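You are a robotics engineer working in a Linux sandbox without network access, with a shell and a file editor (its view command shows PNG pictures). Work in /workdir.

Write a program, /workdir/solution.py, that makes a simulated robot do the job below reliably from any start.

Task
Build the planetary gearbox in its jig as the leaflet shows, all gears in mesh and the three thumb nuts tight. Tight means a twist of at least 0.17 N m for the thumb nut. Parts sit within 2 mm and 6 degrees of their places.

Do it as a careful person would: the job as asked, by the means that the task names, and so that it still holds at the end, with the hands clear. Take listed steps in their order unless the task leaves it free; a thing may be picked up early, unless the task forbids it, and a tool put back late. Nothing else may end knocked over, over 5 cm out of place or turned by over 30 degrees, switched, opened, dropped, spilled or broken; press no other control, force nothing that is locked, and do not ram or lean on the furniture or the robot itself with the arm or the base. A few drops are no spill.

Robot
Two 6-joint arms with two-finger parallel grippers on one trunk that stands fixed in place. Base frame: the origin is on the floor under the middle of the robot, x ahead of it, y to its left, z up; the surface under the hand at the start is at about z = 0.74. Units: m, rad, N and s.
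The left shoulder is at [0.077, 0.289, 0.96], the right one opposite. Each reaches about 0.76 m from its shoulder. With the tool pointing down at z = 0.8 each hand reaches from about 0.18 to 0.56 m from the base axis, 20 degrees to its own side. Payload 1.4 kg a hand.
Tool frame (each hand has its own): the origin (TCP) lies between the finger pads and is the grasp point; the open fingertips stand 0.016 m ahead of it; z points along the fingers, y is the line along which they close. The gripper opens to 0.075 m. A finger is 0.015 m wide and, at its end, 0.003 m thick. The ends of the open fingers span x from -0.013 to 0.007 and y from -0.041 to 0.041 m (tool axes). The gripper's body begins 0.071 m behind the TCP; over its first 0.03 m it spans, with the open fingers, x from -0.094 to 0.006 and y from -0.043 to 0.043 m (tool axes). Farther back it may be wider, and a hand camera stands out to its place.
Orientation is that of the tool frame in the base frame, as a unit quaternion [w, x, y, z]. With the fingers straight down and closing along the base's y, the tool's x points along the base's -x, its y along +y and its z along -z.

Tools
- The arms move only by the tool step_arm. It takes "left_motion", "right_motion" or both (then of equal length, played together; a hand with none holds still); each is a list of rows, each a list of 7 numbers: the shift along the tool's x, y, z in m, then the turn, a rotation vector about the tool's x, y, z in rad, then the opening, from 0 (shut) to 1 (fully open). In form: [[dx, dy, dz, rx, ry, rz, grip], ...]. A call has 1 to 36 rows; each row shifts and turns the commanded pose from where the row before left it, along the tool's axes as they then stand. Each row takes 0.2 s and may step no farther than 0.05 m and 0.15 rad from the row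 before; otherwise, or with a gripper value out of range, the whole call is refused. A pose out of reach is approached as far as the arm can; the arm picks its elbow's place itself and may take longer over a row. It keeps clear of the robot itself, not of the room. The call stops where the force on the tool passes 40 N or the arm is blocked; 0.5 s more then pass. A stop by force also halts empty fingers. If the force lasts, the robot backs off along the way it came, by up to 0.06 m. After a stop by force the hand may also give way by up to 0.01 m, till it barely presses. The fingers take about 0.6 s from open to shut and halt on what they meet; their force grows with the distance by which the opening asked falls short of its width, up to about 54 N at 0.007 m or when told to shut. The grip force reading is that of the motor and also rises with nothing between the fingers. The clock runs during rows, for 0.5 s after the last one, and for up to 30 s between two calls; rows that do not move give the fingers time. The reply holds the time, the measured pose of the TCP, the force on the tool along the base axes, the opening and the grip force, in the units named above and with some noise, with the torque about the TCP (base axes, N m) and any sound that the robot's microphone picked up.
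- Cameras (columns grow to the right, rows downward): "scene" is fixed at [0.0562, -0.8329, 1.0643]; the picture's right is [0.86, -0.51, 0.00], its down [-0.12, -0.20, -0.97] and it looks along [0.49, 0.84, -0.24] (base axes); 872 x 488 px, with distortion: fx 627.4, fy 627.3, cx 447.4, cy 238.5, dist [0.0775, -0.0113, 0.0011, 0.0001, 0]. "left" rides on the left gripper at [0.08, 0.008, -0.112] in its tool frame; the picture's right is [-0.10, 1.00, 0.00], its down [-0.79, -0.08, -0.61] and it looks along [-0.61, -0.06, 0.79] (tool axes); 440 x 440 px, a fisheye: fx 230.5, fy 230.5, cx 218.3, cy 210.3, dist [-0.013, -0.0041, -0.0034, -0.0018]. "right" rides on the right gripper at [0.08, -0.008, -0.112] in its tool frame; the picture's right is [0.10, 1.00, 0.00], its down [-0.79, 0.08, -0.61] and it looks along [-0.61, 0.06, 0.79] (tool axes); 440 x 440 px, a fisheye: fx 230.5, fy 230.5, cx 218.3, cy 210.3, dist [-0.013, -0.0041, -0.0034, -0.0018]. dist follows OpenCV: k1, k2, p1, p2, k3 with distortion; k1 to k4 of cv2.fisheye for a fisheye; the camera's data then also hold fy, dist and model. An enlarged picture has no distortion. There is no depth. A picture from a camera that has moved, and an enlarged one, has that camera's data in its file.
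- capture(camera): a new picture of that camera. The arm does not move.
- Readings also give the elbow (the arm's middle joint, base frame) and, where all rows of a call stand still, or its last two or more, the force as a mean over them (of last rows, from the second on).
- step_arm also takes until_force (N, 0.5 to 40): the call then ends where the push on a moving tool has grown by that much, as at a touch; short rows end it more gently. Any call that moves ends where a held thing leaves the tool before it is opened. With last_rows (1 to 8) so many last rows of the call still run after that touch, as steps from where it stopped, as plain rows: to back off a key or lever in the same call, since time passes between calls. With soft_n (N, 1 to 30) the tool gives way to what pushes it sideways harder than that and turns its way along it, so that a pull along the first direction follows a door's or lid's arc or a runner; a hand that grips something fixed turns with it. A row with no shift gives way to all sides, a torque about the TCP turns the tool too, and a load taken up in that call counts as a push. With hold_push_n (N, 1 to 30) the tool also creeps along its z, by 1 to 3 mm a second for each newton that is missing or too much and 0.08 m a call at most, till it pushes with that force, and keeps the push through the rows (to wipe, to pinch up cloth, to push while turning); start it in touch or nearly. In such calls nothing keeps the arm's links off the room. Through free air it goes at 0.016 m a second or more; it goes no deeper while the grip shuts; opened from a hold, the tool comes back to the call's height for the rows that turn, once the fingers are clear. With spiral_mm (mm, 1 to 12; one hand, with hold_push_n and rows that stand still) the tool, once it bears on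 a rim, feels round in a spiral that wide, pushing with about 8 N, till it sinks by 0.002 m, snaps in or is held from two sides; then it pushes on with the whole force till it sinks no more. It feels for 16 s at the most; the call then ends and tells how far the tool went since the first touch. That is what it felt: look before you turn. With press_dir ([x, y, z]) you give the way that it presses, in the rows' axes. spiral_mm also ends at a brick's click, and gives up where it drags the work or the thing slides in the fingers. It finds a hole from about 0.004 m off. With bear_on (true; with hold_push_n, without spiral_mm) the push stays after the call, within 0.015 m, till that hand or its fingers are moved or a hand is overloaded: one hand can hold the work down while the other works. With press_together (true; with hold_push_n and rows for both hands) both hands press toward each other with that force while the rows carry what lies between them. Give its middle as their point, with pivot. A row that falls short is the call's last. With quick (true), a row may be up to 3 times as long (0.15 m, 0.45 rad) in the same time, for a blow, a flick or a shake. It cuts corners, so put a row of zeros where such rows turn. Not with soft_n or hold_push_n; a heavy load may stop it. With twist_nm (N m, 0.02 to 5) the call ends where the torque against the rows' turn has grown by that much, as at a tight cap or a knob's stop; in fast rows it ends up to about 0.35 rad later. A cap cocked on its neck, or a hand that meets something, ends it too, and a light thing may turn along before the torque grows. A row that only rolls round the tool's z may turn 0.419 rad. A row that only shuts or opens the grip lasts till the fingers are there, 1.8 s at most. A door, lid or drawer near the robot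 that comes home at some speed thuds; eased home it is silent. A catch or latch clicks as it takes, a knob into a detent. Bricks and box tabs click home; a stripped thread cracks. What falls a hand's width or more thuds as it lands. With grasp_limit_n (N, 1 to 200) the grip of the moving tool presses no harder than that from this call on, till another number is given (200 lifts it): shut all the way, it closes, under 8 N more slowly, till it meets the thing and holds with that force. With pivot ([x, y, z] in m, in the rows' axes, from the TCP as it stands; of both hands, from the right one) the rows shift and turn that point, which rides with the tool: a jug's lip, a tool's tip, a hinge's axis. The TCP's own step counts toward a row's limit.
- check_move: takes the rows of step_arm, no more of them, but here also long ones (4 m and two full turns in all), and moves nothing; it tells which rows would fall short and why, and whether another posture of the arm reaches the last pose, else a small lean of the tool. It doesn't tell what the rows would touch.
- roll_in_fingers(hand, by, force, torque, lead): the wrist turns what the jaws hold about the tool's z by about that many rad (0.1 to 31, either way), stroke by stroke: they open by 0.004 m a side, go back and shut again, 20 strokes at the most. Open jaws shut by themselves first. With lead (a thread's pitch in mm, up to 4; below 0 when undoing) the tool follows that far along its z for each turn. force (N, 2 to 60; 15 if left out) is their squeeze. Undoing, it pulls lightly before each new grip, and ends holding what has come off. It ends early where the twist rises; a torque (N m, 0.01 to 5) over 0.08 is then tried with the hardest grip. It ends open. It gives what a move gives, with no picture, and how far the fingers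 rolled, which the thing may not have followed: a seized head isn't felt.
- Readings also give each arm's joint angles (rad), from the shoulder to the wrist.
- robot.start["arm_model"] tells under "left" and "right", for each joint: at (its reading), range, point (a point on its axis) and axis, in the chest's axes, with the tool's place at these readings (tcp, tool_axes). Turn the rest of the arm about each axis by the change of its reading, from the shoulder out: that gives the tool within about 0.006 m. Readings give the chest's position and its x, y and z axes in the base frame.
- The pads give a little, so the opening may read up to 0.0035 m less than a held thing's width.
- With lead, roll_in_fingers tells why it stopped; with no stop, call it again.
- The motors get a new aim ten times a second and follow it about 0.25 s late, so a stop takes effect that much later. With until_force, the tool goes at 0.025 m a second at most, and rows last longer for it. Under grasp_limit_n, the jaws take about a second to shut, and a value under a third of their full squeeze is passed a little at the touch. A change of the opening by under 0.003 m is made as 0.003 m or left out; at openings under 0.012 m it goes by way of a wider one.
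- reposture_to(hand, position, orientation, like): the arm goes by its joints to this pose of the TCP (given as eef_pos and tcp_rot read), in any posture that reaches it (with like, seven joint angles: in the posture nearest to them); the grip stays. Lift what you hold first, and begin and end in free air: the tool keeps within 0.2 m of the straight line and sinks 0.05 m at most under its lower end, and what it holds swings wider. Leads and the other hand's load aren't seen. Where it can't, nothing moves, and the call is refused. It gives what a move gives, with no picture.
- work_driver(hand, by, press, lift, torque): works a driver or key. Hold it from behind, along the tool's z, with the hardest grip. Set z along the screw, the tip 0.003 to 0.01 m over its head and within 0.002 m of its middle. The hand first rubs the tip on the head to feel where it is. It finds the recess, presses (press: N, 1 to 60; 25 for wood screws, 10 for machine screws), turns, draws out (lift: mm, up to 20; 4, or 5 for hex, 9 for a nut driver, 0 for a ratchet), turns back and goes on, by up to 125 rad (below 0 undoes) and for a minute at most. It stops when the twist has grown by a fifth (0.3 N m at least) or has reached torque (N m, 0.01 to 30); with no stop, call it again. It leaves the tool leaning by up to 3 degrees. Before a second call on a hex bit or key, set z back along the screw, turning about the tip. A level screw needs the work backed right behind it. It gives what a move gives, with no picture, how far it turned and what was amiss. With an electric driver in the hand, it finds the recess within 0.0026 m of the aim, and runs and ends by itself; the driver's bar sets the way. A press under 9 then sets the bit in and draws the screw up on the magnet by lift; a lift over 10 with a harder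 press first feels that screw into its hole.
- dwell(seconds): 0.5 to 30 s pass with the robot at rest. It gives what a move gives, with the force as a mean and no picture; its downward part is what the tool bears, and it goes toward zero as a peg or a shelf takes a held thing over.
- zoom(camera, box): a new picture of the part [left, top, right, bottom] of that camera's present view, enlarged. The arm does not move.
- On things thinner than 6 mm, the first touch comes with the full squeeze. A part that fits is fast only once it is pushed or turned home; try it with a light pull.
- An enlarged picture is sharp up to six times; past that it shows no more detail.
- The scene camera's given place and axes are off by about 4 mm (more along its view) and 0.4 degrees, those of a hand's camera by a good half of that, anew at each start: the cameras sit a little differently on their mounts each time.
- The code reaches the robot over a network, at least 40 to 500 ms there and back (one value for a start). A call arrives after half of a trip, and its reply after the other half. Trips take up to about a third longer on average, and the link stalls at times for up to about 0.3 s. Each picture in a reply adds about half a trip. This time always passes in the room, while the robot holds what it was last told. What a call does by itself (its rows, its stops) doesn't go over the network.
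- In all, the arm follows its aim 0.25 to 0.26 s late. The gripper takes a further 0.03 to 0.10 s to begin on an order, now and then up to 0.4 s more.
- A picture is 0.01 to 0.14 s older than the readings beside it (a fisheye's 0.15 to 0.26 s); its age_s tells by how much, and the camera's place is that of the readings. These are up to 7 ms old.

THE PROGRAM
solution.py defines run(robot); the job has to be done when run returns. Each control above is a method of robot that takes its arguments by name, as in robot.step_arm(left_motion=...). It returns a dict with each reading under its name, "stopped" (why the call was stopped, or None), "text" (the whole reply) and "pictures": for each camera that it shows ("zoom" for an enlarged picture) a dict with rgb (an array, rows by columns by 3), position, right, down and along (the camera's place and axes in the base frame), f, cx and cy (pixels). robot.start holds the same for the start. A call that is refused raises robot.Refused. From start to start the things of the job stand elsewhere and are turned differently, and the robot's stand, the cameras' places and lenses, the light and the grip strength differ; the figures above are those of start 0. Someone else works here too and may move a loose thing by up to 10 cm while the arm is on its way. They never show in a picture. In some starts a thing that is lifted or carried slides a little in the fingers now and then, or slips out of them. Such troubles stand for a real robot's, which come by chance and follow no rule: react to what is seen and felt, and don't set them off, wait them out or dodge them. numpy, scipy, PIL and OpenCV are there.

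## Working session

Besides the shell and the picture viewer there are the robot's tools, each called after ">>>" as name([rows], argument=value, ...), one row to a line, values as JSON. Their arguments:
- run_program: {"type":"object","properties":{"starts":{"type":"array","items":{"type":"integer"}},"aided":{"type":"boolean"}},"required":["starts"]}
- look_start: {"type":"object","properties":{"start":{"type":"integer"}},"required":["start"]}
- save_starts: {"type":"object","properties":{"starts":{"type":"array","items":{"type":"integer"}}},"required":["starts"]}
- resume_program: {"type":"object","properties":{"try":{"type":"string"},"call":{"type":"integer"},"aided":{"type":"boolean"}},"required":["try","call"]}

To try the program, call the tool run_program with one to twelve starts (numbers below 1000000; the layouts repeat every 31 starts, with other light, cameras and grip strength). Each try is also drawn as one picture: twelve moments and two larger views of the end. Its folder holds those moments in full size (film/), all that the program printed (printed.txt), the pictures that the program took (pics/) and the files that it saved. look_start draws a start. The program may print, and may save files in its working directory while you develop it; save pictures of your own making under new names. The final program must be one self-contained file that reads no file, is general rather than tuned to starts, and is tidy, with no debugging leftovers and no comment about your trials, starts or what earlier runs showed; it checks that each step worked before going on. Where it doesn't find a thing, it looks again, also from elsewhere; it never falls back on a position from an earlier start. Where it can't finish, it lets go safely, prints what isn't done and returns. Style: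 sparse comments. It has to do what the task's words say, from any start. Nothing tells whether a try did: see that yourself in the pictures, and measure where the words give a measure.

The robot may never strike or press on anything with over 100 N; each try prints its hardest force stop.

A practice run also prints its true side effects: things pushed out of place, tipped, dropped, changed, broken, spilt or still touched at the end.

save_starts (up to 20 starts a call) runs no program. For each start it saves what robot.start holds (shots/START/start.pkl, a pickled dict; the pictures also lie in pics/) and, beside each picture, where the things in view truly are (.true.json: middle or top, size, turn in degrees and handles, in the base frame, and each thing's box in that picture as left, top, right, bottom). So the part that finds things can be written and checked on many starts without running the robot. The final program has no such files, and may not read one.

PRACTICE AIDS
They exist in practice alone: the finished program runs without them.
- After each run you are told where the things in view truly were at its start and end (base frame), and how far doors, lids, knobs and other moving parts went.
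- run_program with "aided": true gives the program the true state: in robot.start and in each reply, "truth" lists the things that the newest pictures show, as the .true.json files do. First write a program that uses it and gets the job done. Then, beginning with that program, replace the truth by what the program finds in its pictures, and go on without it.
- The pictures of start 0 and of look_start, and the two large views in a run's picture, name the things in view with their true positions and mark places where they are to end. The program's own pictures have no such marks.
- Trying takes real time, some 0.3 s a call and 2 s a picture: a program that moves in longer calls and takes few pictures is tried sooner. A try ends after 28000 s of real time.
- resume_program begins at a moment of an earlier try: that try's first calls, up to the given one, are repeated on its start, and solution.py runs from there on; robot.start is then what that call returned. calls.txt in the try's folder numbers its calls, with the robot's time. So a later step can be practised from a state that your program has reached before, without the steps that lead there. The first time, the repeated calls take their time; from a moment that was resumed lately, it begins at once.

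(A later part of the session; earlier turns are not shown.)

```bash
cd /workdir; cat src/d_view.py src/dd_find.py
```

```text
# ---------------------------------------------------------------- pictures and model fitting

NEAR = 0.02


class View:
    """A picture without distortion, and the camera's pose T."""

    def __init__(self, rgb, f, cx, cy, T):
        self.rgb, self.f, self.centre, self.T = rgb, f, np.array([cx, cy], float), T
        self.h, self.w = rgb.shape[:2]
        self.soft = cv2.GaussianBlur(np.sqrt(rgb.astype(np.float32) + 12) * 16, (0, 0), 0.8)
        self.colours = {}

    def pixels(self, X):
        return X[..., :2] / np.maximum(X[..., 2:], 1e-4) * self.f + self.centre

    def project(self, P):
        return self.pixels(apply(inv(self.T), P))

    def ray(self, uv):
        uv = np.asarray(uv, float)
        return unit(np.concatenate([(uv - self.centre) / self.f, np.ones_like(uv[..., :1])], -1) @ self.T[:3, :3].T)

    def on_level(self, uv, z):
        d = self.ray(uv)
        return self.T[:3, 3] + d * (z - self.T[2, 3]) / d[..., 2:]

    def inside(self, uv, margin=0):
        return ((uv >= margin) & (uv <= np.array([self.w, self.h]) - 1 - margin)).all(-1)

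    def turned(self, R, middle, cell, half):
        """This picture as a camera with the axes R would see it, about a point and at a given size of a pixel there."""
        X = (middle - self.T[:3, 3]) @ R
        f, centre = X[2] / cell, half - X[:2] / cell
        rays = np.dstack(np.meshgrid(np.arange(2 * half + 1) - centre[0], np.arange(2 * half + 1) - centre[1], f))
        source = self.pixels(rays @ R.T @ self.T[:3, :3]).astype(np.float32)
        rgb = cv2.GaussianBlur(self.rgb, (0, 0), max(0.4 * self.f / f, 0.3))
        view = View(cv2.remap(rgb, source, None, cv2.INTER_LINEAR, borderMode=cv2.BORDER_REPLICATE), f, *centre, pose(R, self.T[:3, 3]))
        view.hand = cv2.remap(self.hand, source, None, cv2.INTER_NEAREST)
        return view

    def draw(self, mesh, T):
        """Nearness and face number of a mesh at each pixel, packed into one integer."""
        M = inv(self.T) @ T
        X, normals = apply(M, mesh.points), mesh.normals @ M[:3, :3].T
        offset = np.einsum('ij,ij->i', normals, apply(M, mesh.middles))
        faces = np.flatnonzero((offset < -1e-7) & (X[mesh.quads, 2] > NEAR).all(1))
        uv = self.pixels(X)[mesh.quads[faces]]
        top = np.ceil(uv[..., 1].min(1).clip(0, self.h)).astype(int)
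        bottom = np.ceil(uv[..., 1].max(1).clip(0, self.h)).astype(int)
        k, row = ragged(bottom - top)
        y = top[k] + row
        a, b = uv[k], np.roll(uv, -1, 1)[k]
        rise = b[..., 1] - a[..., 1]
        t = (y[:, None] - a[..., 1]) / np.where(rise == 0, 1e-12, rise)
        x = a[..., 0] + t * (b[..., 0] - a[..., 0])
        crossed = (t >= 0) & (t <= 1)
        left = np.ceil(np.where(crossed, x, 1e9).min(1).clip(0, self.w)).astype(int)
        right = np.ceil(np.where(crossed, x, -1e9).max(1).clip(0, self.w)).astype(int)
        face = faces[k]
        plane = normals[face] / offset[face, None]
        slope = plane[:, 0] / self.f
        first = slope * (left - self.centre[0]) + plane[:, 1] * (y - self.centre[1]) / self.f + plane[:, 2]
        span, step = ragged(np.maximum(right - left, 0))
        nearness = np.minimum(first[span] + slope[span] * step, 1 / X[:, 2].clip(NEAR).min()).clip(0.1)
        packed = np.zeros(self.h * self.w, np.int64)
        np.maximum.at(packed, (y * self.w + left)[span] + step, ((nearness * 1e6).astype(np.int64) << 16) + face[span] + 1)
        return packed.reshape(self.h, self.w)

    def cover(self, bodies):
        packed = np.zeros((self.h, self.w), np.int64)
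        for mesh, T in bodies:
            uv = self.pixels(apply(inv(self.T) @ T, mesh.points))
            if (uv.max(0) > 0).all() and (uv.min(0) < (self.w, self.h)).all():
                np.maximum(packed, self.draw(mesh, T), out=packed)
        return packed


def depth_of(packed):
    return 1e6 / np.maximum(packed >> 16, 1).astype(np.float32)


def face_of(packed):
    return (packed & 0xFFFF) - 1


def edge_samples(view, mesh, T, cover, spacing):
    """Points on the visible edges of a mesh (own axes), their normals in the picture, and which are outline."""
    M = inv(view.T) @ T
    eye = inv(M)[:3, 3]
    front = np.einsum('ij,ij->i', mesh.normals, eye - mesh.middles) > 0
    f = front[mesh.sides]
    use = (f[:, 0] != f[:, 1]) | (mesh.sharp & f[:, 0])
    ends = mesh.points[mesh.edges[use]]
    X = apply(M, ends)
    ahead = (X[..., 2] > NEAR).all(1)
    ends, uv = ends[ahead], view.pixels(X[ahead])
    run = uv[:, 1] - uv[:, 0]
    length = np.linalg.norm(run, axis=1)
    counts = np.diff(np.floor(np.r_[0, np.cumsum(length.clip(0, 900))] / spacing)).astype(int)
    k, place = ragged(counts)
    P = ends[k, 0] + ((place + 0.5) / counts[k])[:, None] * (ends[k, 1] - ends[k, 0])
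    normal = unit(run[k][:, ::-1] * (1, -1))
    weight = np.clip(length[k] / 4, 0.5, 1)
    X = apply(M, P)
    uv = view.pixels(X)
    ok = view.inside(uv, 4)
    P, normal, weight, z, uv = P[ok], normal[ok], weight[ok], X[ok, 2], uv[ok]
    own = view.draw(mesh, T)
    side = np.round(uv[:, None] + normal[:, None] * np.array([-1.2, 1.2])[:, None]).astype(int)
    beside = own[side[..., 1], side[..., 0]]
    depth, face = depth_of(beside), face_of(beside)
    slack = 0.3 * MM + 2.5 * z / view.f
    ok = depth.max(1) > z - slack
    ok &= (np.abs(depth - z[:, None]) < 3 * slack[:, None]).any(1) | (depth.min(1) > z)
    ok &= depth.min(1) > z - 4 * slack
    bend = np.einsum('ij,ij->i', mesh.normals[face[:, 0]], mesh.normals[face[:, 1]])
    outline = (face < 0).any(1)
    ok &= (face >= 0).any(1)
    ok &= outline | (bend < 0.9) | (np.ptp(depth, axis=1) > 2 * slack) | (mesh.skins[face[:, 0]] != mesh.skins[face[:, 1]])
    if cover is not None:
        at = np.round(uv).astype(int)
        ok &= cover[at[:, 1], at[:, 0]] > z - slack
    normal[face[:, 0] < 0] *= -1
    return P[ok], normal[ok], weight[ok], outline[ok]


def edge_strength(view, uv, normal, reach):
    """How strong an edge crosses each normal, at steps of one pixel from -reach to reach."""
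    steps = np.arange(-reach - 1, reach + 2, dtype=np.float32)
    line = (uv[:, None] + normal[:, None] * steps[:, None]).astype(np.float32)
    aside = (normal[:, None, ::-1] * (1, -1)).astype(np.float32)
    a, b, c = (cv2.remap(view.soft, line + aside * s, None, cv2.INTER_LINEAR, borderMode=cv2.BORDER_REPLICATE) for s in (-1, 0, 1))
    mean = (a + b + c) / 3
    across = np.linalg.norm(mean[:, 2:] - mean[:, :-2], axis=2)
    return np.maximum(across - 0.7 * np.linalg.norm(c - a, axis=2)[:, 1:-1], 0)


def edge_hits(strength, count=3):
    """The offsets and weights of the best few peaks along each normal."""
    reach = strength.shape[1] // 2
    a, b, c = strength[:, :-2], strength[:, 1:-1], strength[:, 2:]
    steps = np.arange(-reach + 1, reach)
    merit = np.where((b >= a) & (b > c), b * b / (b * b + 14.0 ** 2), 0)
    best = np.argsort(-merit * (1 - 0.4 * (steps / reach) ** 2), axis=1)[:, :count]
    offset = steps + 0.5 * (a - c) / np.minimum(a - 2 * b + c, -1e-6)
    return np.take_along_axis(offset, best, 1), np.take_along_axis(merit, best, 1)


class Fit:
    """A pose, the share of the edges that the pictures bear out, and the number of points tried."""

    def __init__(self, T, score=0.0, count=0):
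        self.T, self.score, self.count = T, score, count


def fit(views, mesh, T, sigma, reaches, covers):
    """Refines the pose of a mesh by its edges. sigma is how far it may go, per axis (m, rad)."""
    prior, stiff = T, np.diag(1 / np.square(sigma))
    for reach in reaches:
        found = []
        for view, cover in zip(views, covers):
            P, normal, weight, _ = edge_samples(view, mesh, T, cover, 6.0 if reach > 4 else 4.0)
            if len(P) > 5:
                uv = view.project(apply(T, P))
                offsets, merit = edge_hits(edge_strength(view, uv, normal, reach + 1))
                found.append((view, P, normal, weight, np.einsum('ij,ij->i', uv, normal)[:, None] + offsets, merit))
        if not found:
            return Fit(T)
        for width in np.geomspace(reach * 0.6, max(reach * 0.2, 0.6), 5):
            info, pull, total, count = np.zeros((6, 6)), np.zeros(6), 0.0, 0.0
            for view, P, normal, weight, targets, merit in found:
                arm = P @ T[:3, :3].T
                X = apply(inv(view.T), arm + T[:3, 3])
                misses = targets - np.einsum('ij,ij->i', view.pixels(X), normal)[:, None]
                likely = merit * np.exp(-0.5 * (misses / width) ** 2)
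                share = likely / (likely.sum(1, keepdims=True) + 0.15) * weight[:, None]
                grad = np.c_[normal, -np.einsum('ij,ij->i', normal, X[:, :2]) / X[:, 2]] * (view.f / X[:, 2:])
                grad = grad @ view.T[:3, :3].T
                J = np.c_[grad, np.cross(arm, grad)]
                info += (J.T * share.sum(1)) @ J
                pull += J.T @ (share * misses).sum(1)
                total += ((merit * np.exp(-0.5 * (misses / 0.9) ** 2)).max(1) * weight).sum()
                count += weight.sum()
            scale = 1 / (2 + 2 * width) ** 2
            T = moved(T, np.linalg.solve(info * scale + stiff, pull * scale + stiff @ between(T, prior)))
    return Fit(T, total / count, count)


def ranged(view, side, mesh, T, cover):
    """Moves a pose along one view's line of sight to where a view from the side shows the mesh."""
    sight, other = (unit(apply(T, mesh.middle) - v.T[:3, 3]) for v in (view, side))
    fits = [fit([side], mesh, shift(*sight * d * MM) @ T, leeway(2, 0.3, 0.3), (5, 3), [cover]) for d in (-4, -2, 0, 2, 4)]
    best = max(fits, key=lambda f: f.score - 8 * norm((f.T - T)[:3, 3]))
    seen, along = (v - other * (v @ other) for v in (apply(best.T, mesh.middle) - apply(T, mesh.middle), sight))
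    distance = seen @ along / (along @ along)
    sound = best.score > 0.3 and best.count > 20 and norm(along) > 0.45 and norm(seen - distance * along) < 1.5 * MM
    return shift(*sight * distance) @ T if sound else T


def edge_maps(view, blur):
    """Edge strength by direction, in eight bins, spread by blur pixels."""
    gx, gy = (cv2.Sobel(view.soft, cv2.CV_32F, *d, ksize=3) / 4 for d in ((1, 0), (0, 1)))
    xx, xy, yy = (gx * gx).sum(2), (gx * gy).sum(2), (gy * gy).sum(2)
    maps = []
    for angle in np.arange(8) * np.pi / 8:
        c, s = float(np.cos(angle)), float(np.sin(angle))
        power = np.maximum(c * c * xx + 2 * c * s * xy + s * s * yy - 3 * (s * s * xx - 2 * c * s * xy + c * c * yy), 0)
        maps.append(cv2.GaussianBlur(power / (power + 20.0 ** 2), (0, 0), blur))
    return np.array(maps)


def slides(view, mesh, T, maps, reach, step, cover=None, count=3):
    """The best shifts of a mesh across the picture, as (merit, pose)."""
    P, normal, weight, _ = edge_samples(view, mesh, T, cover, 6.0)
    if len(P) < 10:
        return []
    uv = np.round(view.project(apply(T, P))).astype(int)
    bins = np.round(np.arctan2(normal[:, 1], normal[:, 0]) / np.pi * 8).astype(int) % 8
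    steps = np.arange(-(reach // step), reach // step + 1) * step
    padded = np.pad(maps, ((0, 0), (reach, reach), (reach, reach)))
    merit = np.zeros((len(steps), len(steps)), np.float32)
    for (u, v), b in zip(uv + reach + steps[0], bins):
        merit += padded[b, v:v + len(steps) * step:step, u:u + len(steps) * step:step]
    peaks = np.argwhere(merit >= cv2.dilate(merit, np.ones((5, 5))))
    peaks = peaks[np.argsort(-merit[tuple(peaks.T)])[:count]]
    depth = apply(inv(view.T) @ T, P)[:, 2].mean()
    return [(merit[i, j] / len(P), shift(*view.T[:3, :2] @ steps[[j, i]] * depth / view.f) @ T) for i, j in peaks]


# ---------------------------------------------------------------- finding a part of a known kind in any pose

PATCH = 18      # a part's radius in a search patch, in cells


def ramp(x, none, full):
    return np.clip((x - none) / (full - none), 0, 1)


def colour_map(view, colour, distance):
    """How much each pixel looks like a colour, from 0 to 1."""
    if colour not in view.colours:
        rgb = cv2.GaussianBlur(view.rgb.astype(np.float32), (0, 0), 1)
        red, green, blue = np.moveaxis(np.log(rgb + 15) - 0.43 * np.log(270 - rgb), -1, 0)
        a, b = red - green, green - blue
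        wide = np.ones((int(0.018 * view.f / distance) * 2 + 1,) * 2)
        view.colours[colour] = {
            'red': lambda: ramp(a, 0.6, 0.9) * ramp(b - 0.12 * a, 0.25, 0.05),
            'orange': lambda: ramp(a, 0.58, 0.85) * ramp(b - 0.12 * a, 0.05, 0.25) * ramp(b - 2 * a, 0.3, 0),
            'yellow': lambda: ramp(b - 0.6 * a, 0.55, 0.85) * ramp(a, -0.2, 0) * ramp(a, 0.9, 0.7),
            'green': lambda: ramp(a, -0.15, -0.4) * ramp(b, 0.35, 0.55),
            'teal': lambda: ramp(a, -0.2, -0.5) * ramp(b, 0.55, 0.35) * ramp(b, -0.3, -0.1),
            'blue': lambda: ramp(b, -0.08, -0.3) * ramp(a + 0.2 * b, 0.2, 0.05) * ramp(a - b, -0.2, 0),
            'purple': lambda: ramp(b, -0.08, -0.3) * ramp(a + 0.2 * b, 0.05, 0.2),
            'white': lambda: ramp(cv2.morphologyEx(blue, cv2.MORPH_TOPHAT, wide), 0.3, 0.6) * ramp(np.hypot(a, b), 0.55, 0.35),
            'brass': lambda: ramp(b, 0.35, 0.8),
            'black': lambda: (ramp(cv2.morphologyEx(red, cv2.MORPH_BLACKHAT, wide), 0.3, 0.8) * ramp(red, 3.1, 2.5)
                              * ramp(np.hypot(a - 0.15, b - 0.25), 0.6, 0.4)),
        }[colour]().astype(np.float32)
    return view.colours[colour]


def patches(view, kind, T, rim):
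    """For each colour of a part: the pixels that show it, and those just around that should not."""
    face = face_of(view.draw(kind.mesh, T))
    for skin in kind.colours:
        own = (face >= 0) & (kind.mesh.skins == skin)[face]
        source, other = (face >= 0, face < 0) if skin == 'body' else (own, (face >= 0) & (kind.mesh.skins == 'body')[face])
        yield own, other & (cv2.dilate(source.astype(np.uint8), np.ones((2 * rim + 1,) * 2)) > 0)


def aspects(kind):
    """A part as seen from all sides: its rotation in the camera's axes, its edges, its inside and its surround."""
    if kind.aspects is None:
        kind.aspects, sector = [], 2 * np.pi / kind.order
        stage = View(np.zeros((180, 180, 3), np.uint8), 70 * 0.25 / kind.mesh.radius, 90, 90, shift(z=-0.25))

        def some(rows, count):
            return rows[np.linspace(0, len(rows) - 1, min(len(rows), count)).astype(int)]

        for slant in np.arange(0, 91 if kind.flips else 181, 10) * DEG:
            count = int(np.ceil(sector * np.sin(slant) / np.clip(sector / 3, 10 * DEG, 14 * DEG) - 1e-6)) or 1
            for azimuth in np.arange(count) * sector / count:
                R = about(EX, np.pi - slant) @ about(EZ, azimuth)
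                T = pose(R, -R @ kind.mesh.middle)
                P, normal, _, outline = edge_samples(stage, kind.mesh, T, None, 4.0)
                use = np.r_[some(np.flatnonzero(outline), 90), some(np.flatnonzero(~outline), 70 if kind.mesh.radius < 0.03 else 25)]
                spots = [[(some(np.argwhere(mask[::2, ::2].T) * 2, 60) - 90) * PATCH / 70 for mask in masks]
                         for masks in patches(stage, kind, T, 8)]
                rim = (stage.project(apply(T, P[use])) - 90) * PATCH / 70
                kind.aspects.append((R, np.arctan2(*normal[use].T[::-1]), rim, spots))
    return kind.aspects


def alike(kind, A, B, apart, angle):
    if norm(apply(A, kind.mesh.middle) - apply(B, kind.mesh.middle)) > apart:
        return False
    return (np.einsum('ij,kij->k', A[:3, :3], (B @ kind.symmetries)[:, :3, :3]) > 1 + 2 * np.cos(angle)).any()


def guesses(view, kind, middle, reach, counts=(3, 7)):
    """Likely poses of a part that lies about at middle: some upright ones and some of any tilt."""
    cell = kind.mesh.radius / PATCH
    n = int(reach / cell) + 1
    half = int(PATCH * 1.35) + n
    patch = view.turned(aligning(EZ, unit(middle - view.T[:3, 3])), middle, cell / 3, 3 * half)
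    camera, edges = patch.T, edge_maps(patch, 1.8)
    colours = [cv2.GaussianBlur(colour_map(patch, c, norm(middle - camera[:3, 3])), (0, 0), 1.5) for c in kind.colours.values()]
    layers = np.concatenate([edges - 0.7 * edges.mean(0), colours])[:, ::3, ::3].copy()
    windows = np.lib.stride_tricks.sliding_window_view(layers, (2 * n + 1,) * 2, (1, 2))
    rolls = np.arange(0, 360, 7.5) * DEG
    turns = about(EZ, rolls)

    def gather(layer, spots):
        at = np.round(spots @ turns[:, :2, :2].swapaxes(1, 2)).astype(int) + half - n
        return windows[layer, at[..., 1], at[..., 0]].sum(1).reshape(len(at), -1) / max(len(spots), 1)

    found = []
    for R, angles, rim, spots in aspects(kind):
        merit = gather(np.round((angles + rolls[:, None]) / np.pi * 8).astype(int) % 8, rim)
        for layer, (inside, around) in enumerate(spots, 8):
            weight = (0.5 if kind.mesh.radius > 0.03 else 0.15) * min(len(inside) / 20, 1)
            merit += weight * (gather(layer, inside) - gather(layer, around))
        best = merit.argmax(1)
        found += zip(merit.max(1), camera[:3, :3] @ turns @ R, best % (2 * n + 1) - n, best // (2 * n + 1) - n)
    found.sort(key=lambda f: -f[0])
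    upright = [f for f in found if (abs(f[1][2, 2]) if kind.flips else f[1][2, 2]) > np.cos(11 * DEG)]
    chosen = []
    for group, total in zip((upright, found), np.cumsum(counts)):
        for _, R, du, dv in group[:300]:
            T = pose(R, middle + camera[:3, :2] @ (du, dv) * cell - R @ kind.mesh.middle)
            if len(chosen) < total and not any(alike(kind, T, other, 3 * cell, 14 * DEG) for other in chosen):
                chosen.append(T)
    return chosen


def match(view, kind, starts, cover):
    """Fits a part from each start and rates the outcome by edges and colour; the best comes first."""
    def rated(T):
        found = fit([view], kind.mesh, T, leeway(5, 12, 12), (16, 11, 7, 5, 3), [cover])
        found.T = kind.upward(found.T)
        distance = norm(apply(found.T, kind.mesh.middle) - view.T[:3, 3])
        found.contrasts = []
        for colour, masks in zip(kind.colours.values(), patches(view, kind, found.T, int(0.002 * view.f / distance) + 1)):
            inside, around = (colour_map(view, colour, distance)[mask & (cover > distance)] for mask in masks)
            found.contrasts.append(inside.sum() / (len(inside) + 30) - around.sum() / (len(around) + 30))
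        found.colour = max(0.0, *found.contrasts)
        level = min(tilt_of(found.T), np.pi - tilt_of(found.T) if kind is NUT else np.pi) < 5 * DEG
        found.merit = (found.score + 0.25 * found.colour + 0.06 * level) * min(1, found.count / 60)
        return found

    fits = sorted(map(rated, starts), key=lambda f: -f.merit)
    fits += [rated(f.T) for f in fits[:3]]
    if kind in (MIDDLE_SUN, INPUT_SUN):
        fits.append(rated(max(fits, key=lambda f: f.merit).T @ spin(30 * DEG)))
    return sorted(fits, key=lambda f: -f.merit)
```

```bash
cd /workdir; cat src/e_arm.py src/f_space.py
```

```text
# ---------------------------------------------------------------- arms

UPPER_ARM, FOREARM, ELBOW_BEND, WRIST = 0.264, 0.2523, 0.2403, 0.0739
HAND = np.array([0.044, 0, 0.1663])
LOWEST = np.array([-2.583, -1.536, 0.38, -1.536, 0.035, -2.059])
HIGHEST = np.array([3.019, 2.059, 2.85, 1.536, 3.107, 2.059])
# Expected size of an arm's errors: joint zeros, the place and turn of its foot, the turn of its camera.
ERRORS = np.r_[np.array([1.5, 1.5, 1.5, 3, 3, 3]) * DEG, leeway(2.5, 0.5, 0.1), np.full(3, 0.3 * DEG)]


class Arm:
    """Poses are true ones in the base frame; 'read' and 'aim' are in the terms of the motors."""

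    def __init__(self, robot, name):
        self.robot, self.name, self.side = robot, name, 1 if name == 'right' else -1
        self.shoulder = np.array(robot.start['chest position']) + (0.06, -0.3 * self.side, 0)
        self.home = pose(pointing(0, 0), (0.27, -0.44 * self.side, 1.0))
        self.errors, self.sightings, self.shots = np.zeros(len(ERRORS)), [], []
        self.take(robot.start)
        self.aim, self.opening, self.pending = self.read, self.width, []
        self.lens = robot.start['pictures'][name]
        self.given_mount = self.seat = inv(self.read) @ camera_pose(self.lens)
        self.load, self.in_hand = None, None

    def take(self, reply):
        w, x, y, z = reply[self.name + '_tcp_rot']
        self.read = pose(Rotation.from_quat([x, y, z, w]).as_matrix(), reply[self.name + '_eef_pos'])
        self.joints = np.delete(reply[self.name + '_joint angles'], 2)
        self.width = reply[self.name + '_width']
        self.force, self.torque = (np.array(reply[self.name + key]) for key in ('_wrist_force', '_ft_torque'))
        self.stopped = reply['stopped']

    def forward(self, q):
        q = np.moveaxis(q, -1, 0)
        lower, pitch = q[1] + q[2] - ELBOW_BEND, q[1] + q[2] + q[3]
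        out = 0.02 + UPPER_ARM * np.sin(q[1]) + FOREARM * np.sin(lower) + WRIST * np.sin(pitch)
        up = UPPER_ARM * np.cos(q[1]) + FOREARM * np.cos(lower) + WRIST * np.cos(pitch)
        wrist = np.concatenate([polar(out, self.side * q[0]), up[..., None]], -1)
        R = (about(EZ, self.side * q[0]) @ about(EY, pitch) @ about(EX, self.side * (q[4] - np.pi / 2))
             @ about(EZ, self.side * q[5]))
        return pose(R, self.shoulder + wrist + R @ HAND)

    def inverse(self, T, straightest=0.0):
        wrist = T[..., :3, 3] - T[..., :3, :3] @ HAND - self.shoulder
        heading = np.arctan2(wrist[..., 1], wrist[..., 0])
        M = about(EZ, -heading) @ T[..., :3, :3]
        pitch = np.arctan2(M[..., 0, 2], M[..., 2, 2]) % (2 * np.pi)
        out, up = norm(wrist[..., :2]) - 0.02 - WRIST * np.sin(pitch), wrist[..., 2] - WRIST * np.cos(pitch)
        fold = np.arccos(np.clip((out ** 2 + up ** 2 - UPPER_ARM ** 2 - FOREARM ** 2) / (2 * UPPER_ARM * FOREARM), -1, 1))
        fold = np.maximum(fold, straightest - ELBOW_BEND)
        lean = np.arctan2(out, up) - np.arctan2(FOREARM * np.sin(fold), UPPER_ARM + FOREARM * np.cos(fold))
        return np.stack([self.side * heading, lean, fold + ELBOW_BEND, pitch - lean - fold - ELBOW_BEND,
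                         np.pi / 2 - self.side * np.arcsin(np.clip(M[..., 1, 2], -1, 1)),
                         self.side * np.arctan2(M[..., 1, 0], M[..., 1, 1])], -1)

    def foot(self, errors):
        return moved(pose(p=self.shoulder), errors[6:12]) @ pose(p=-self.shoulder)

    def true_pose(self, q, errors=None):
        errors = self.errors if errors is None else errors
        return self.foot(errors) @ self.forward(q + errors[:6])

    def joints_for(self, T):
        q = self.inverse(inv(self.foot(self.errors)) @ T, LOWEST[2] + self.errors[2])
        return np.clip(q - self.errors[:6], LOWEST, HIGHEST)

    def slack(self, T):
        """How far the joints stay from their limits at these poses; zero is out of reach."""
        q = self.joints_for(T)
        return np.minimum(q - LOWEST, HIGHEST - q).min(-1)

    def stretched(self, T):
        """Whether the elbow is so straight just over these poses that the arm strays from its aim."""
        return self.joints_for(raised(T, 0.025))[..., 2] < 46 * DEG

    @property
    def pose(self):
        return self.true_pose(self.joints) @ inv(self.forward(self.joints)) @ self.read

    @property
    def mount(self):
        return pose(rot(self.errors[12:])) @ self.seat

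    # motion

    def play(self, aims, wait=True, **options):
        """Sends rows that lead through these poses; without wait they are kept for the next call."""
        for aim in aims:
            self.pending.append((self.aim, aim, self.opening))
            self.aim = aim
        while wait and self.pending:
            starts, ends, openings = map(np.array, zip(*self.pending[:36]))
            del self.pending[:36]
            steps = inv(starts) @ ends
            rows = np.c_[steps[:, :3, 3], rotvec(steps[:, :3, :3]), np.clip(openings / SPAN, 0, 1)]
            try:
                self.take(self.robot.step_arm(**{self.name + '_motion': rows.tolist()}, **options))
            except self.robot.Refused as refusal:
                self.aim, self.pending = starts[0], []
                raise Trouble('a move was refused: %s' % refusal)
            if self.stopped:
                way = np.concatenate([moved(starts, between(starts, ends) * s) for s in np.linspace(0, 1, 11)])
                self.aim, self.pending = way[np.argmin(norm(between(way, self.read) / leeway(10, 5, 5)))], []
                self.resync(norm(between(self.aim, self.read) / leeway(3, 2, 2)) > 1)

    def pause(self, rows):
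        self.play([self.aim] * rows)

    def resync(self, share):
        """Takes the command to be nearer to the reading, so that the next move makes up for the difference."""
        self.aim = moved(self.aim, between(self.aim, self.read) * share)

    def follow(self, path, pace=0.03, turn=0.13, ease=True, wait=True, **options):
        """Runs along the joint angles given as a function of 0..1, at so many m and rad a row."""
        dense = self.forward(path(np.linspace(0, 1, 41)))
        steps = between(dense[:-1], dense[1:])
        lead = between(dense[0], self.aim)
        need = max(norm(steps[:, :3]).max() * 40 / pace, norm(steps[:, 3:]).max() * 40 / turn)
        need += max(norm(lead[:3]) / pace, norm(lead[3:]) / turn)
        speed = np.r_[0.5, np.ones(int(need)), 0.5, [0.15, 0] * wait] if ease else np.ones(int(need) + 1)
        s = np.cumsum(speed) / speed.sum()
        self.play(moved(self.forward(path(s)), np.outer(1 - s, lead)), wait, **options)

    @property
    def goal(self):
        return self.true_pose(self.inverse(self.aim))

    def line(self, T, pace=0.02, **options):
        start = self.goal
        self.follow(lambda s: self.joints_for(moved(start, np.outer(s, between(start, T)))), pace, **options)

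    def swing(self, T, **options):
        start, end = self.inverse(self.aim), self.joints_for(T)
        self.follow(lambda s: start + np.outer(s, end - start), 0.045, **options)

    def press(self, depth):
        self.line(shift(*pressing(self.goal) * depth) @ self.goal, ease=False, wait=False)

    def orbit(self, centre, angle, **options):
        start = self.goal
        self.follow(lambda s: self.joints_for(swivelled(start, centre, angle * s)), **options)

    def settle(self, T, within, rise, tries=3):
        """Corrects for the soft joints until the tool is at T."""
        for _ in range(tries):
            off = between(T, self.pose)
            if norm(off[:2]) < within and abs(off[2]) < rise and norm(off[3:]) < 1 * DEG:
                return
            self.resync(0.6)
            self.line(T, ease=False)

    def approach(self, T):
        """Comes down by stages to just over T, so that the joints' friction acts as it will on the way on."""
        for height in (5 * MM, 2.5 * MM):
            self.line(raised(T, height), 0.004, ease=False)
            self.resync(0.6)
        self.line(raised(T, 1.5 * MM), ease=False)
        self.settle(raised(T, 1.5 * MM), 0.5 * MM, 1.2 * MM)

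    def lower(self, T, push=7):
        """Goes down to T unless something is in the way, and tells how far above it the tool ends."""
        deeper = 0.0
        for _ in range(3):
            self.line(raised(T, -deeper), 0.005, ease=False, until_force=push)
            height = self.pose[2, 3] - T[2, 3]
            if self.stopped or height < 1 * MM or self.force[2] > push:
                break
            deeper += min(height, 3 * MM)
        return height

    def grip(self, opening, squeeze=None, wait=True):
        self.opening = opening
        self.play([self.aim], wait, **({'grasp_limit_n': squeeze} if squeeze else {}))

    # pictures

    def look(self, point, radius):
        X = apply(inv(self.pose @ self.mount), np.asarray(point))
        angle = np.arctan2(norm(X[:2]), X[2])
        spot = (self.lens['cx'], self.lens['cy']) + unit(X[:2]) * self.lens['f'] * angle
        size = np.array(self.lens['rgb'].shape[1::-1])
        half = int(np.clip(self.lens['f'] * np.arctan(radius / norm(X)), size[0] / 12, size[0] * 0.36))
        spot = np.clip(np.round(spot), half, size - half)
        picture = self.robot.zoom(camera=self.name, box=[int(v) for v in (*(spot - half), *(spot + half))])['pictures']['zoom']
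        tool = self.pose @ inv(self.read) @ self.read_at(picture)
        view = View(picture['rgb'], picture['f'], picture['cx'], picture['cy'], tool @ self.mount)
        view.tool = tool
        view.hand = self.outline(view, tool)
        return view

    def read_at(self, picture):
        """The tool's reading at a picture: its camera's place, less what that is always off from the readings."""
        read = camera_pose(picture) @ inv(self.given_mount)
        self.shots.append(np.c_[read[:3, :3], np.eye(3), (read - self.read)[:3, 3]])
        rows = np.vstack(self.shots)
        return shift(*-rows[-3:, :6] @ np.linalg.lstsq(rows[:, :6], rows[:, 6], rcond=0.01)[0]) @ read

    def outline(self, view, T):
        """The depth of this hand in a view, drawn a little large."""
        hand = view.cover([(mesh, T) for mesh in (Mesh(finger_solids(self.width)), PALM, CAMERA_POD)])
        return cv2.erode(depth_of(hand), np.ones((7, 7)))

    def find_fingers(self, view):
        """Corrects the camera's place on the hand by the picture of the fingers."""
        fingers, free = Mesh(finger_solids(self.width)), leeway(3, 0.05, 0.05)
        cover = depth_of(view.cover([(PALM, view.tool)]))
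        starts = slides(view, fingers, view.tool, edge_maps(view, 2), 30, 2, cover)
        best = max((fit([view], fingers, T, free, (12, 8, 5, 3), [cover]) for _, T in starts), key=lambda f: f.score)
        if best.score > 0.4:
            self.seat = pose(p=-(inv(view.tool) @ best.T)[:3, 3]) @ self.seat
        return best.score > 0.4


def pressing(T):
    """The way to aim for a push straight down: a leaning tool gives way outward."""
    return -EZ - 0.9 * T[:3, 2] * (1, 1, 0)


def camera_pose(picture):
    axes = np.array([picture['right'], picture['down'], picture['along']]).T
    return pose(Rotation.from_matrix(axes).as_matrix(), picture['position'])


def calibrate(arms, jig):
    """Finds the arms' errors and the jig's place from all sightings of the jig."""
    n = len(ERRORS)

    def jig_at(x):
        return pose(about(EZ, x[-1]), (x[-3], x[-2], PLATE))

    def misses(x):
        rows = [x[:-3] / np.tile(ERRORS, len(arms))]
        for k, arm in enumerate(arms):
            if arm.sightings:
                errors = x[k * n:k * n + n]
                joints, seen = map(np.array, zip(*arm.sightings))
                found = arm.true_pose(joints, errors) @ pose(rot(errors[12:])) @ arm.seat @ seen
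                miss = between(found, jig_at(x)) / leeway(0.7, 0.2, 0.2)
                rows.append((miss / (1 + (miss ** 2).mean(1, keepdims=True) / 9) ** 0.25).ravel())
        return np.concatenate(rows)

    x = np.concatenate([arm.errors for arm in arms] + [jig[:2, 3], [yaw_of(jig)]])
    for _ in range(8):
        now = misses(x)
        slopes = np.array([(misses(x + d) - now) / 1e-6 for d in np.eye(len(x)) * 1e-6]).T
        step = np.linalg.lstsq(slopes, -now, rcond=None)[0]
        x += step
        if np.abs(step).max() < 2e-4:
            break
    for k, arm in enumerate(arms):
        arm.errors = x[k * n:k * n + n]
    return jig_at(x)


# ---------------------------------------------------------------- free space and grasps

def hand_points():
    """Points on the shut hand, which way each moves as it opens, and which belong to the fingertips."""
    fingers = Mesh(finger_solids(0.02))
    tips, rest = fingers.surface(2.2 * MM), fingers.surface(7 * MM)
    tips, rest = tips[tips[:, 2] > -6 * MM], rest[rest[:, 2] <= -6 * MM]
    body = np.vstack([PALM.surface(16 * MM), CAMERA_POD.surface(13 * MM)])
    sway = np.r_[np.sign(tips[:, 1]), np.sign(rest[:, 1]), np.zeros(len(body))][:, None] * EY / 2
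    zone = np.repeat([0, 1, 2], [len(tips), len(rest), len(body)])
    return (np.vstack([tips, rest, body]) - sway * 0.02).astype(np.float32), sway.astype(np.float32), zone


HAND_POINTS, HAND_SWAY, HAND_ZONE = hand_points()


def disc(radius):
    return cv2.getStructuringElement(cv2.MORPH_ELLIPSE, (2 * radius + 1,) * 2)


class Relief:
    """The height of everything on the table, in cells of 1 mm, grown for the tips, the fingers and the hand."""
    CORNER = np.array([0.0, -0.8], np.float32)

    def __init__(self, ground, clouds):
        self.heights = ground.copy()
        for points in clouds:
            np.maximum.at(self.heights, self.cells(points), points[:, 2].astype(np.float32))
        near = cv2.dilate(self.heights, disc(2))
        middle = cv2.dilate(near, disc(2))
        self.layers = np.stack([near + 0.7 * MM, middle + 2 * MM, cv2.dilate(middle, np.ones((13, 13))) + 6 * MM])

    @classmethod
    def cells(cls, points):
        index = ((points[..., :2] - cls.CORNER) / MM + 0.5).astype(int)
        return index[..., 0].clip(0, 999), index[..., 1].clip(0, 1599)

    def clearance(self, Ts, points, zones):
        """For each pose: how high the lowest of the points is above what lies under it."""
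        found = []
        for chunk in np.array_split(Ts.astype(np.float32), len(Ts) // 150 + 1):
            P = points @ chunk[:, :3, :3].swapaxes(1, 2) + chunk[:, None, :3, 3]
            found.append((P[..., 2] - self.layers[(zones, *self.cells(P))]).min(1))
        return np.concatenate(found)

    def hand_clearance(self, Ts, widths):
        widths, room = np.broadcast_to(widths, len(Ts)), np.zeros(len(Ts))
        for width in np.unique(widths):
            room[widths == width] = self.clearance(Ts[widths == width], HAND_POINTS + HAND_SWAY * np.float32(width), HAND_ZONE)
        return room


def pad_points():
    x, z = np.meshgrid(np.arange(-20, 6.6, 0.5), np.arange(0, 16.1, 0.5))
    on = (x >= np.interp(z, [f[0] for f in FINGER], [f[1] for f in FINGER])) & (np.hypot(x - 1.6, z - 16) < 14)
    return np.c_[x[on], 0 * x[on], z[on]] * MM


class Grasps:
    """All ways to hold a kind of part, short of its symmetries: the tool's poses in its axes, widths and costs."""

    def __init__(self, kind):
        pad, found = pad_points(), []
        corner = kind.cloud.min(0) - 4 * MM
        filled = np.zeros(((kind.cloud.max(0) - corner) / MM).astype(int) + 6, bool)
        filled[tuple(np.round((kind.cloud - corner) / MM).astype(int).T)] = True
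        farthest = 91 if kind.flips else 175
        for grip, pitch in itertools.product(kind.grips, np.arange(-farthest, farthest + 1, 7) * DEG):
            R, tall = pointing(grip.angle - 90 * DEG, pitch), grip.high - grip.low
            touch = pad @ R.T
            depths = {min(depth * MM, tall - 2 * MM) for depth in (12, 8, 5.5, 4)}
            depths = depths if tall > 7 * MM else {tall - 1.2 * MM, tall, tall + 2.5 * MM}
            if abs(pitch) < 65 * DEG:
                lifts = [grip.high - depth - touch[:, 2].min() for depth in depths]
            elif abs(pitch) > 115 * DEG:
                lifts = [grip.low + depth - touch[:, 2].max() for depth in depths]
            else:
                lifts = [(grip.low + grip.high) / 2 - touch[:, 2].mean()]
            for lift in lifts:
                on = (touch[:, 2] + lift < grip.high) & (touch[:, 2] + lift > grip.low)
                area = on.sum() / 4
                if area > 15:
                    T = pose(R, np.r_[grip.at - touch[on, :2].mean(0), lift])
                    P = np.vstack([apply(T, HAND_POINTS + HAND_SWAY * (grip.width + gap * MM)) for gap in (3.5, 10)])
                    index = np.round((P - corner) / MM).astype(int)
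                    if not filled[tuple(index[((index >= 0) & (index < filled.shape)).all(1)].T)].any():
                        found.append((T, grip.width, grip.cost + 60 / area))
        self.T, self.width, self.cost = map(np.array, zip(*found))
        alone = Relief(np.full((1000, 1600), -1, np.float32), [kind.cloud + 0.5 * EX])
        self.lifts_off = alone.hand_clearance(shift(0.5) @ self.T, self.width + 8 * MM) > 0


def grasps_of(kind):
    kind.grasps = kind.grasps or Grasps(kind)
    return kind.grasps


def lean_of(Ts):
    return np.pi - tilt_of(Ts)


def posture_cost(arm, Ts):
    """What speaks against working at these poses; inf where the arm cannot."""
    slack = np.minimum(arm.slack(Ts), arm.slack(raised(Ts, 0.06)))
    return np.where(slack > 0.08, 0.25 / np.maximum(slack, 0.08) + (lean_of(Ts) / (40 * DEG)) ** 2, np.inf)
```

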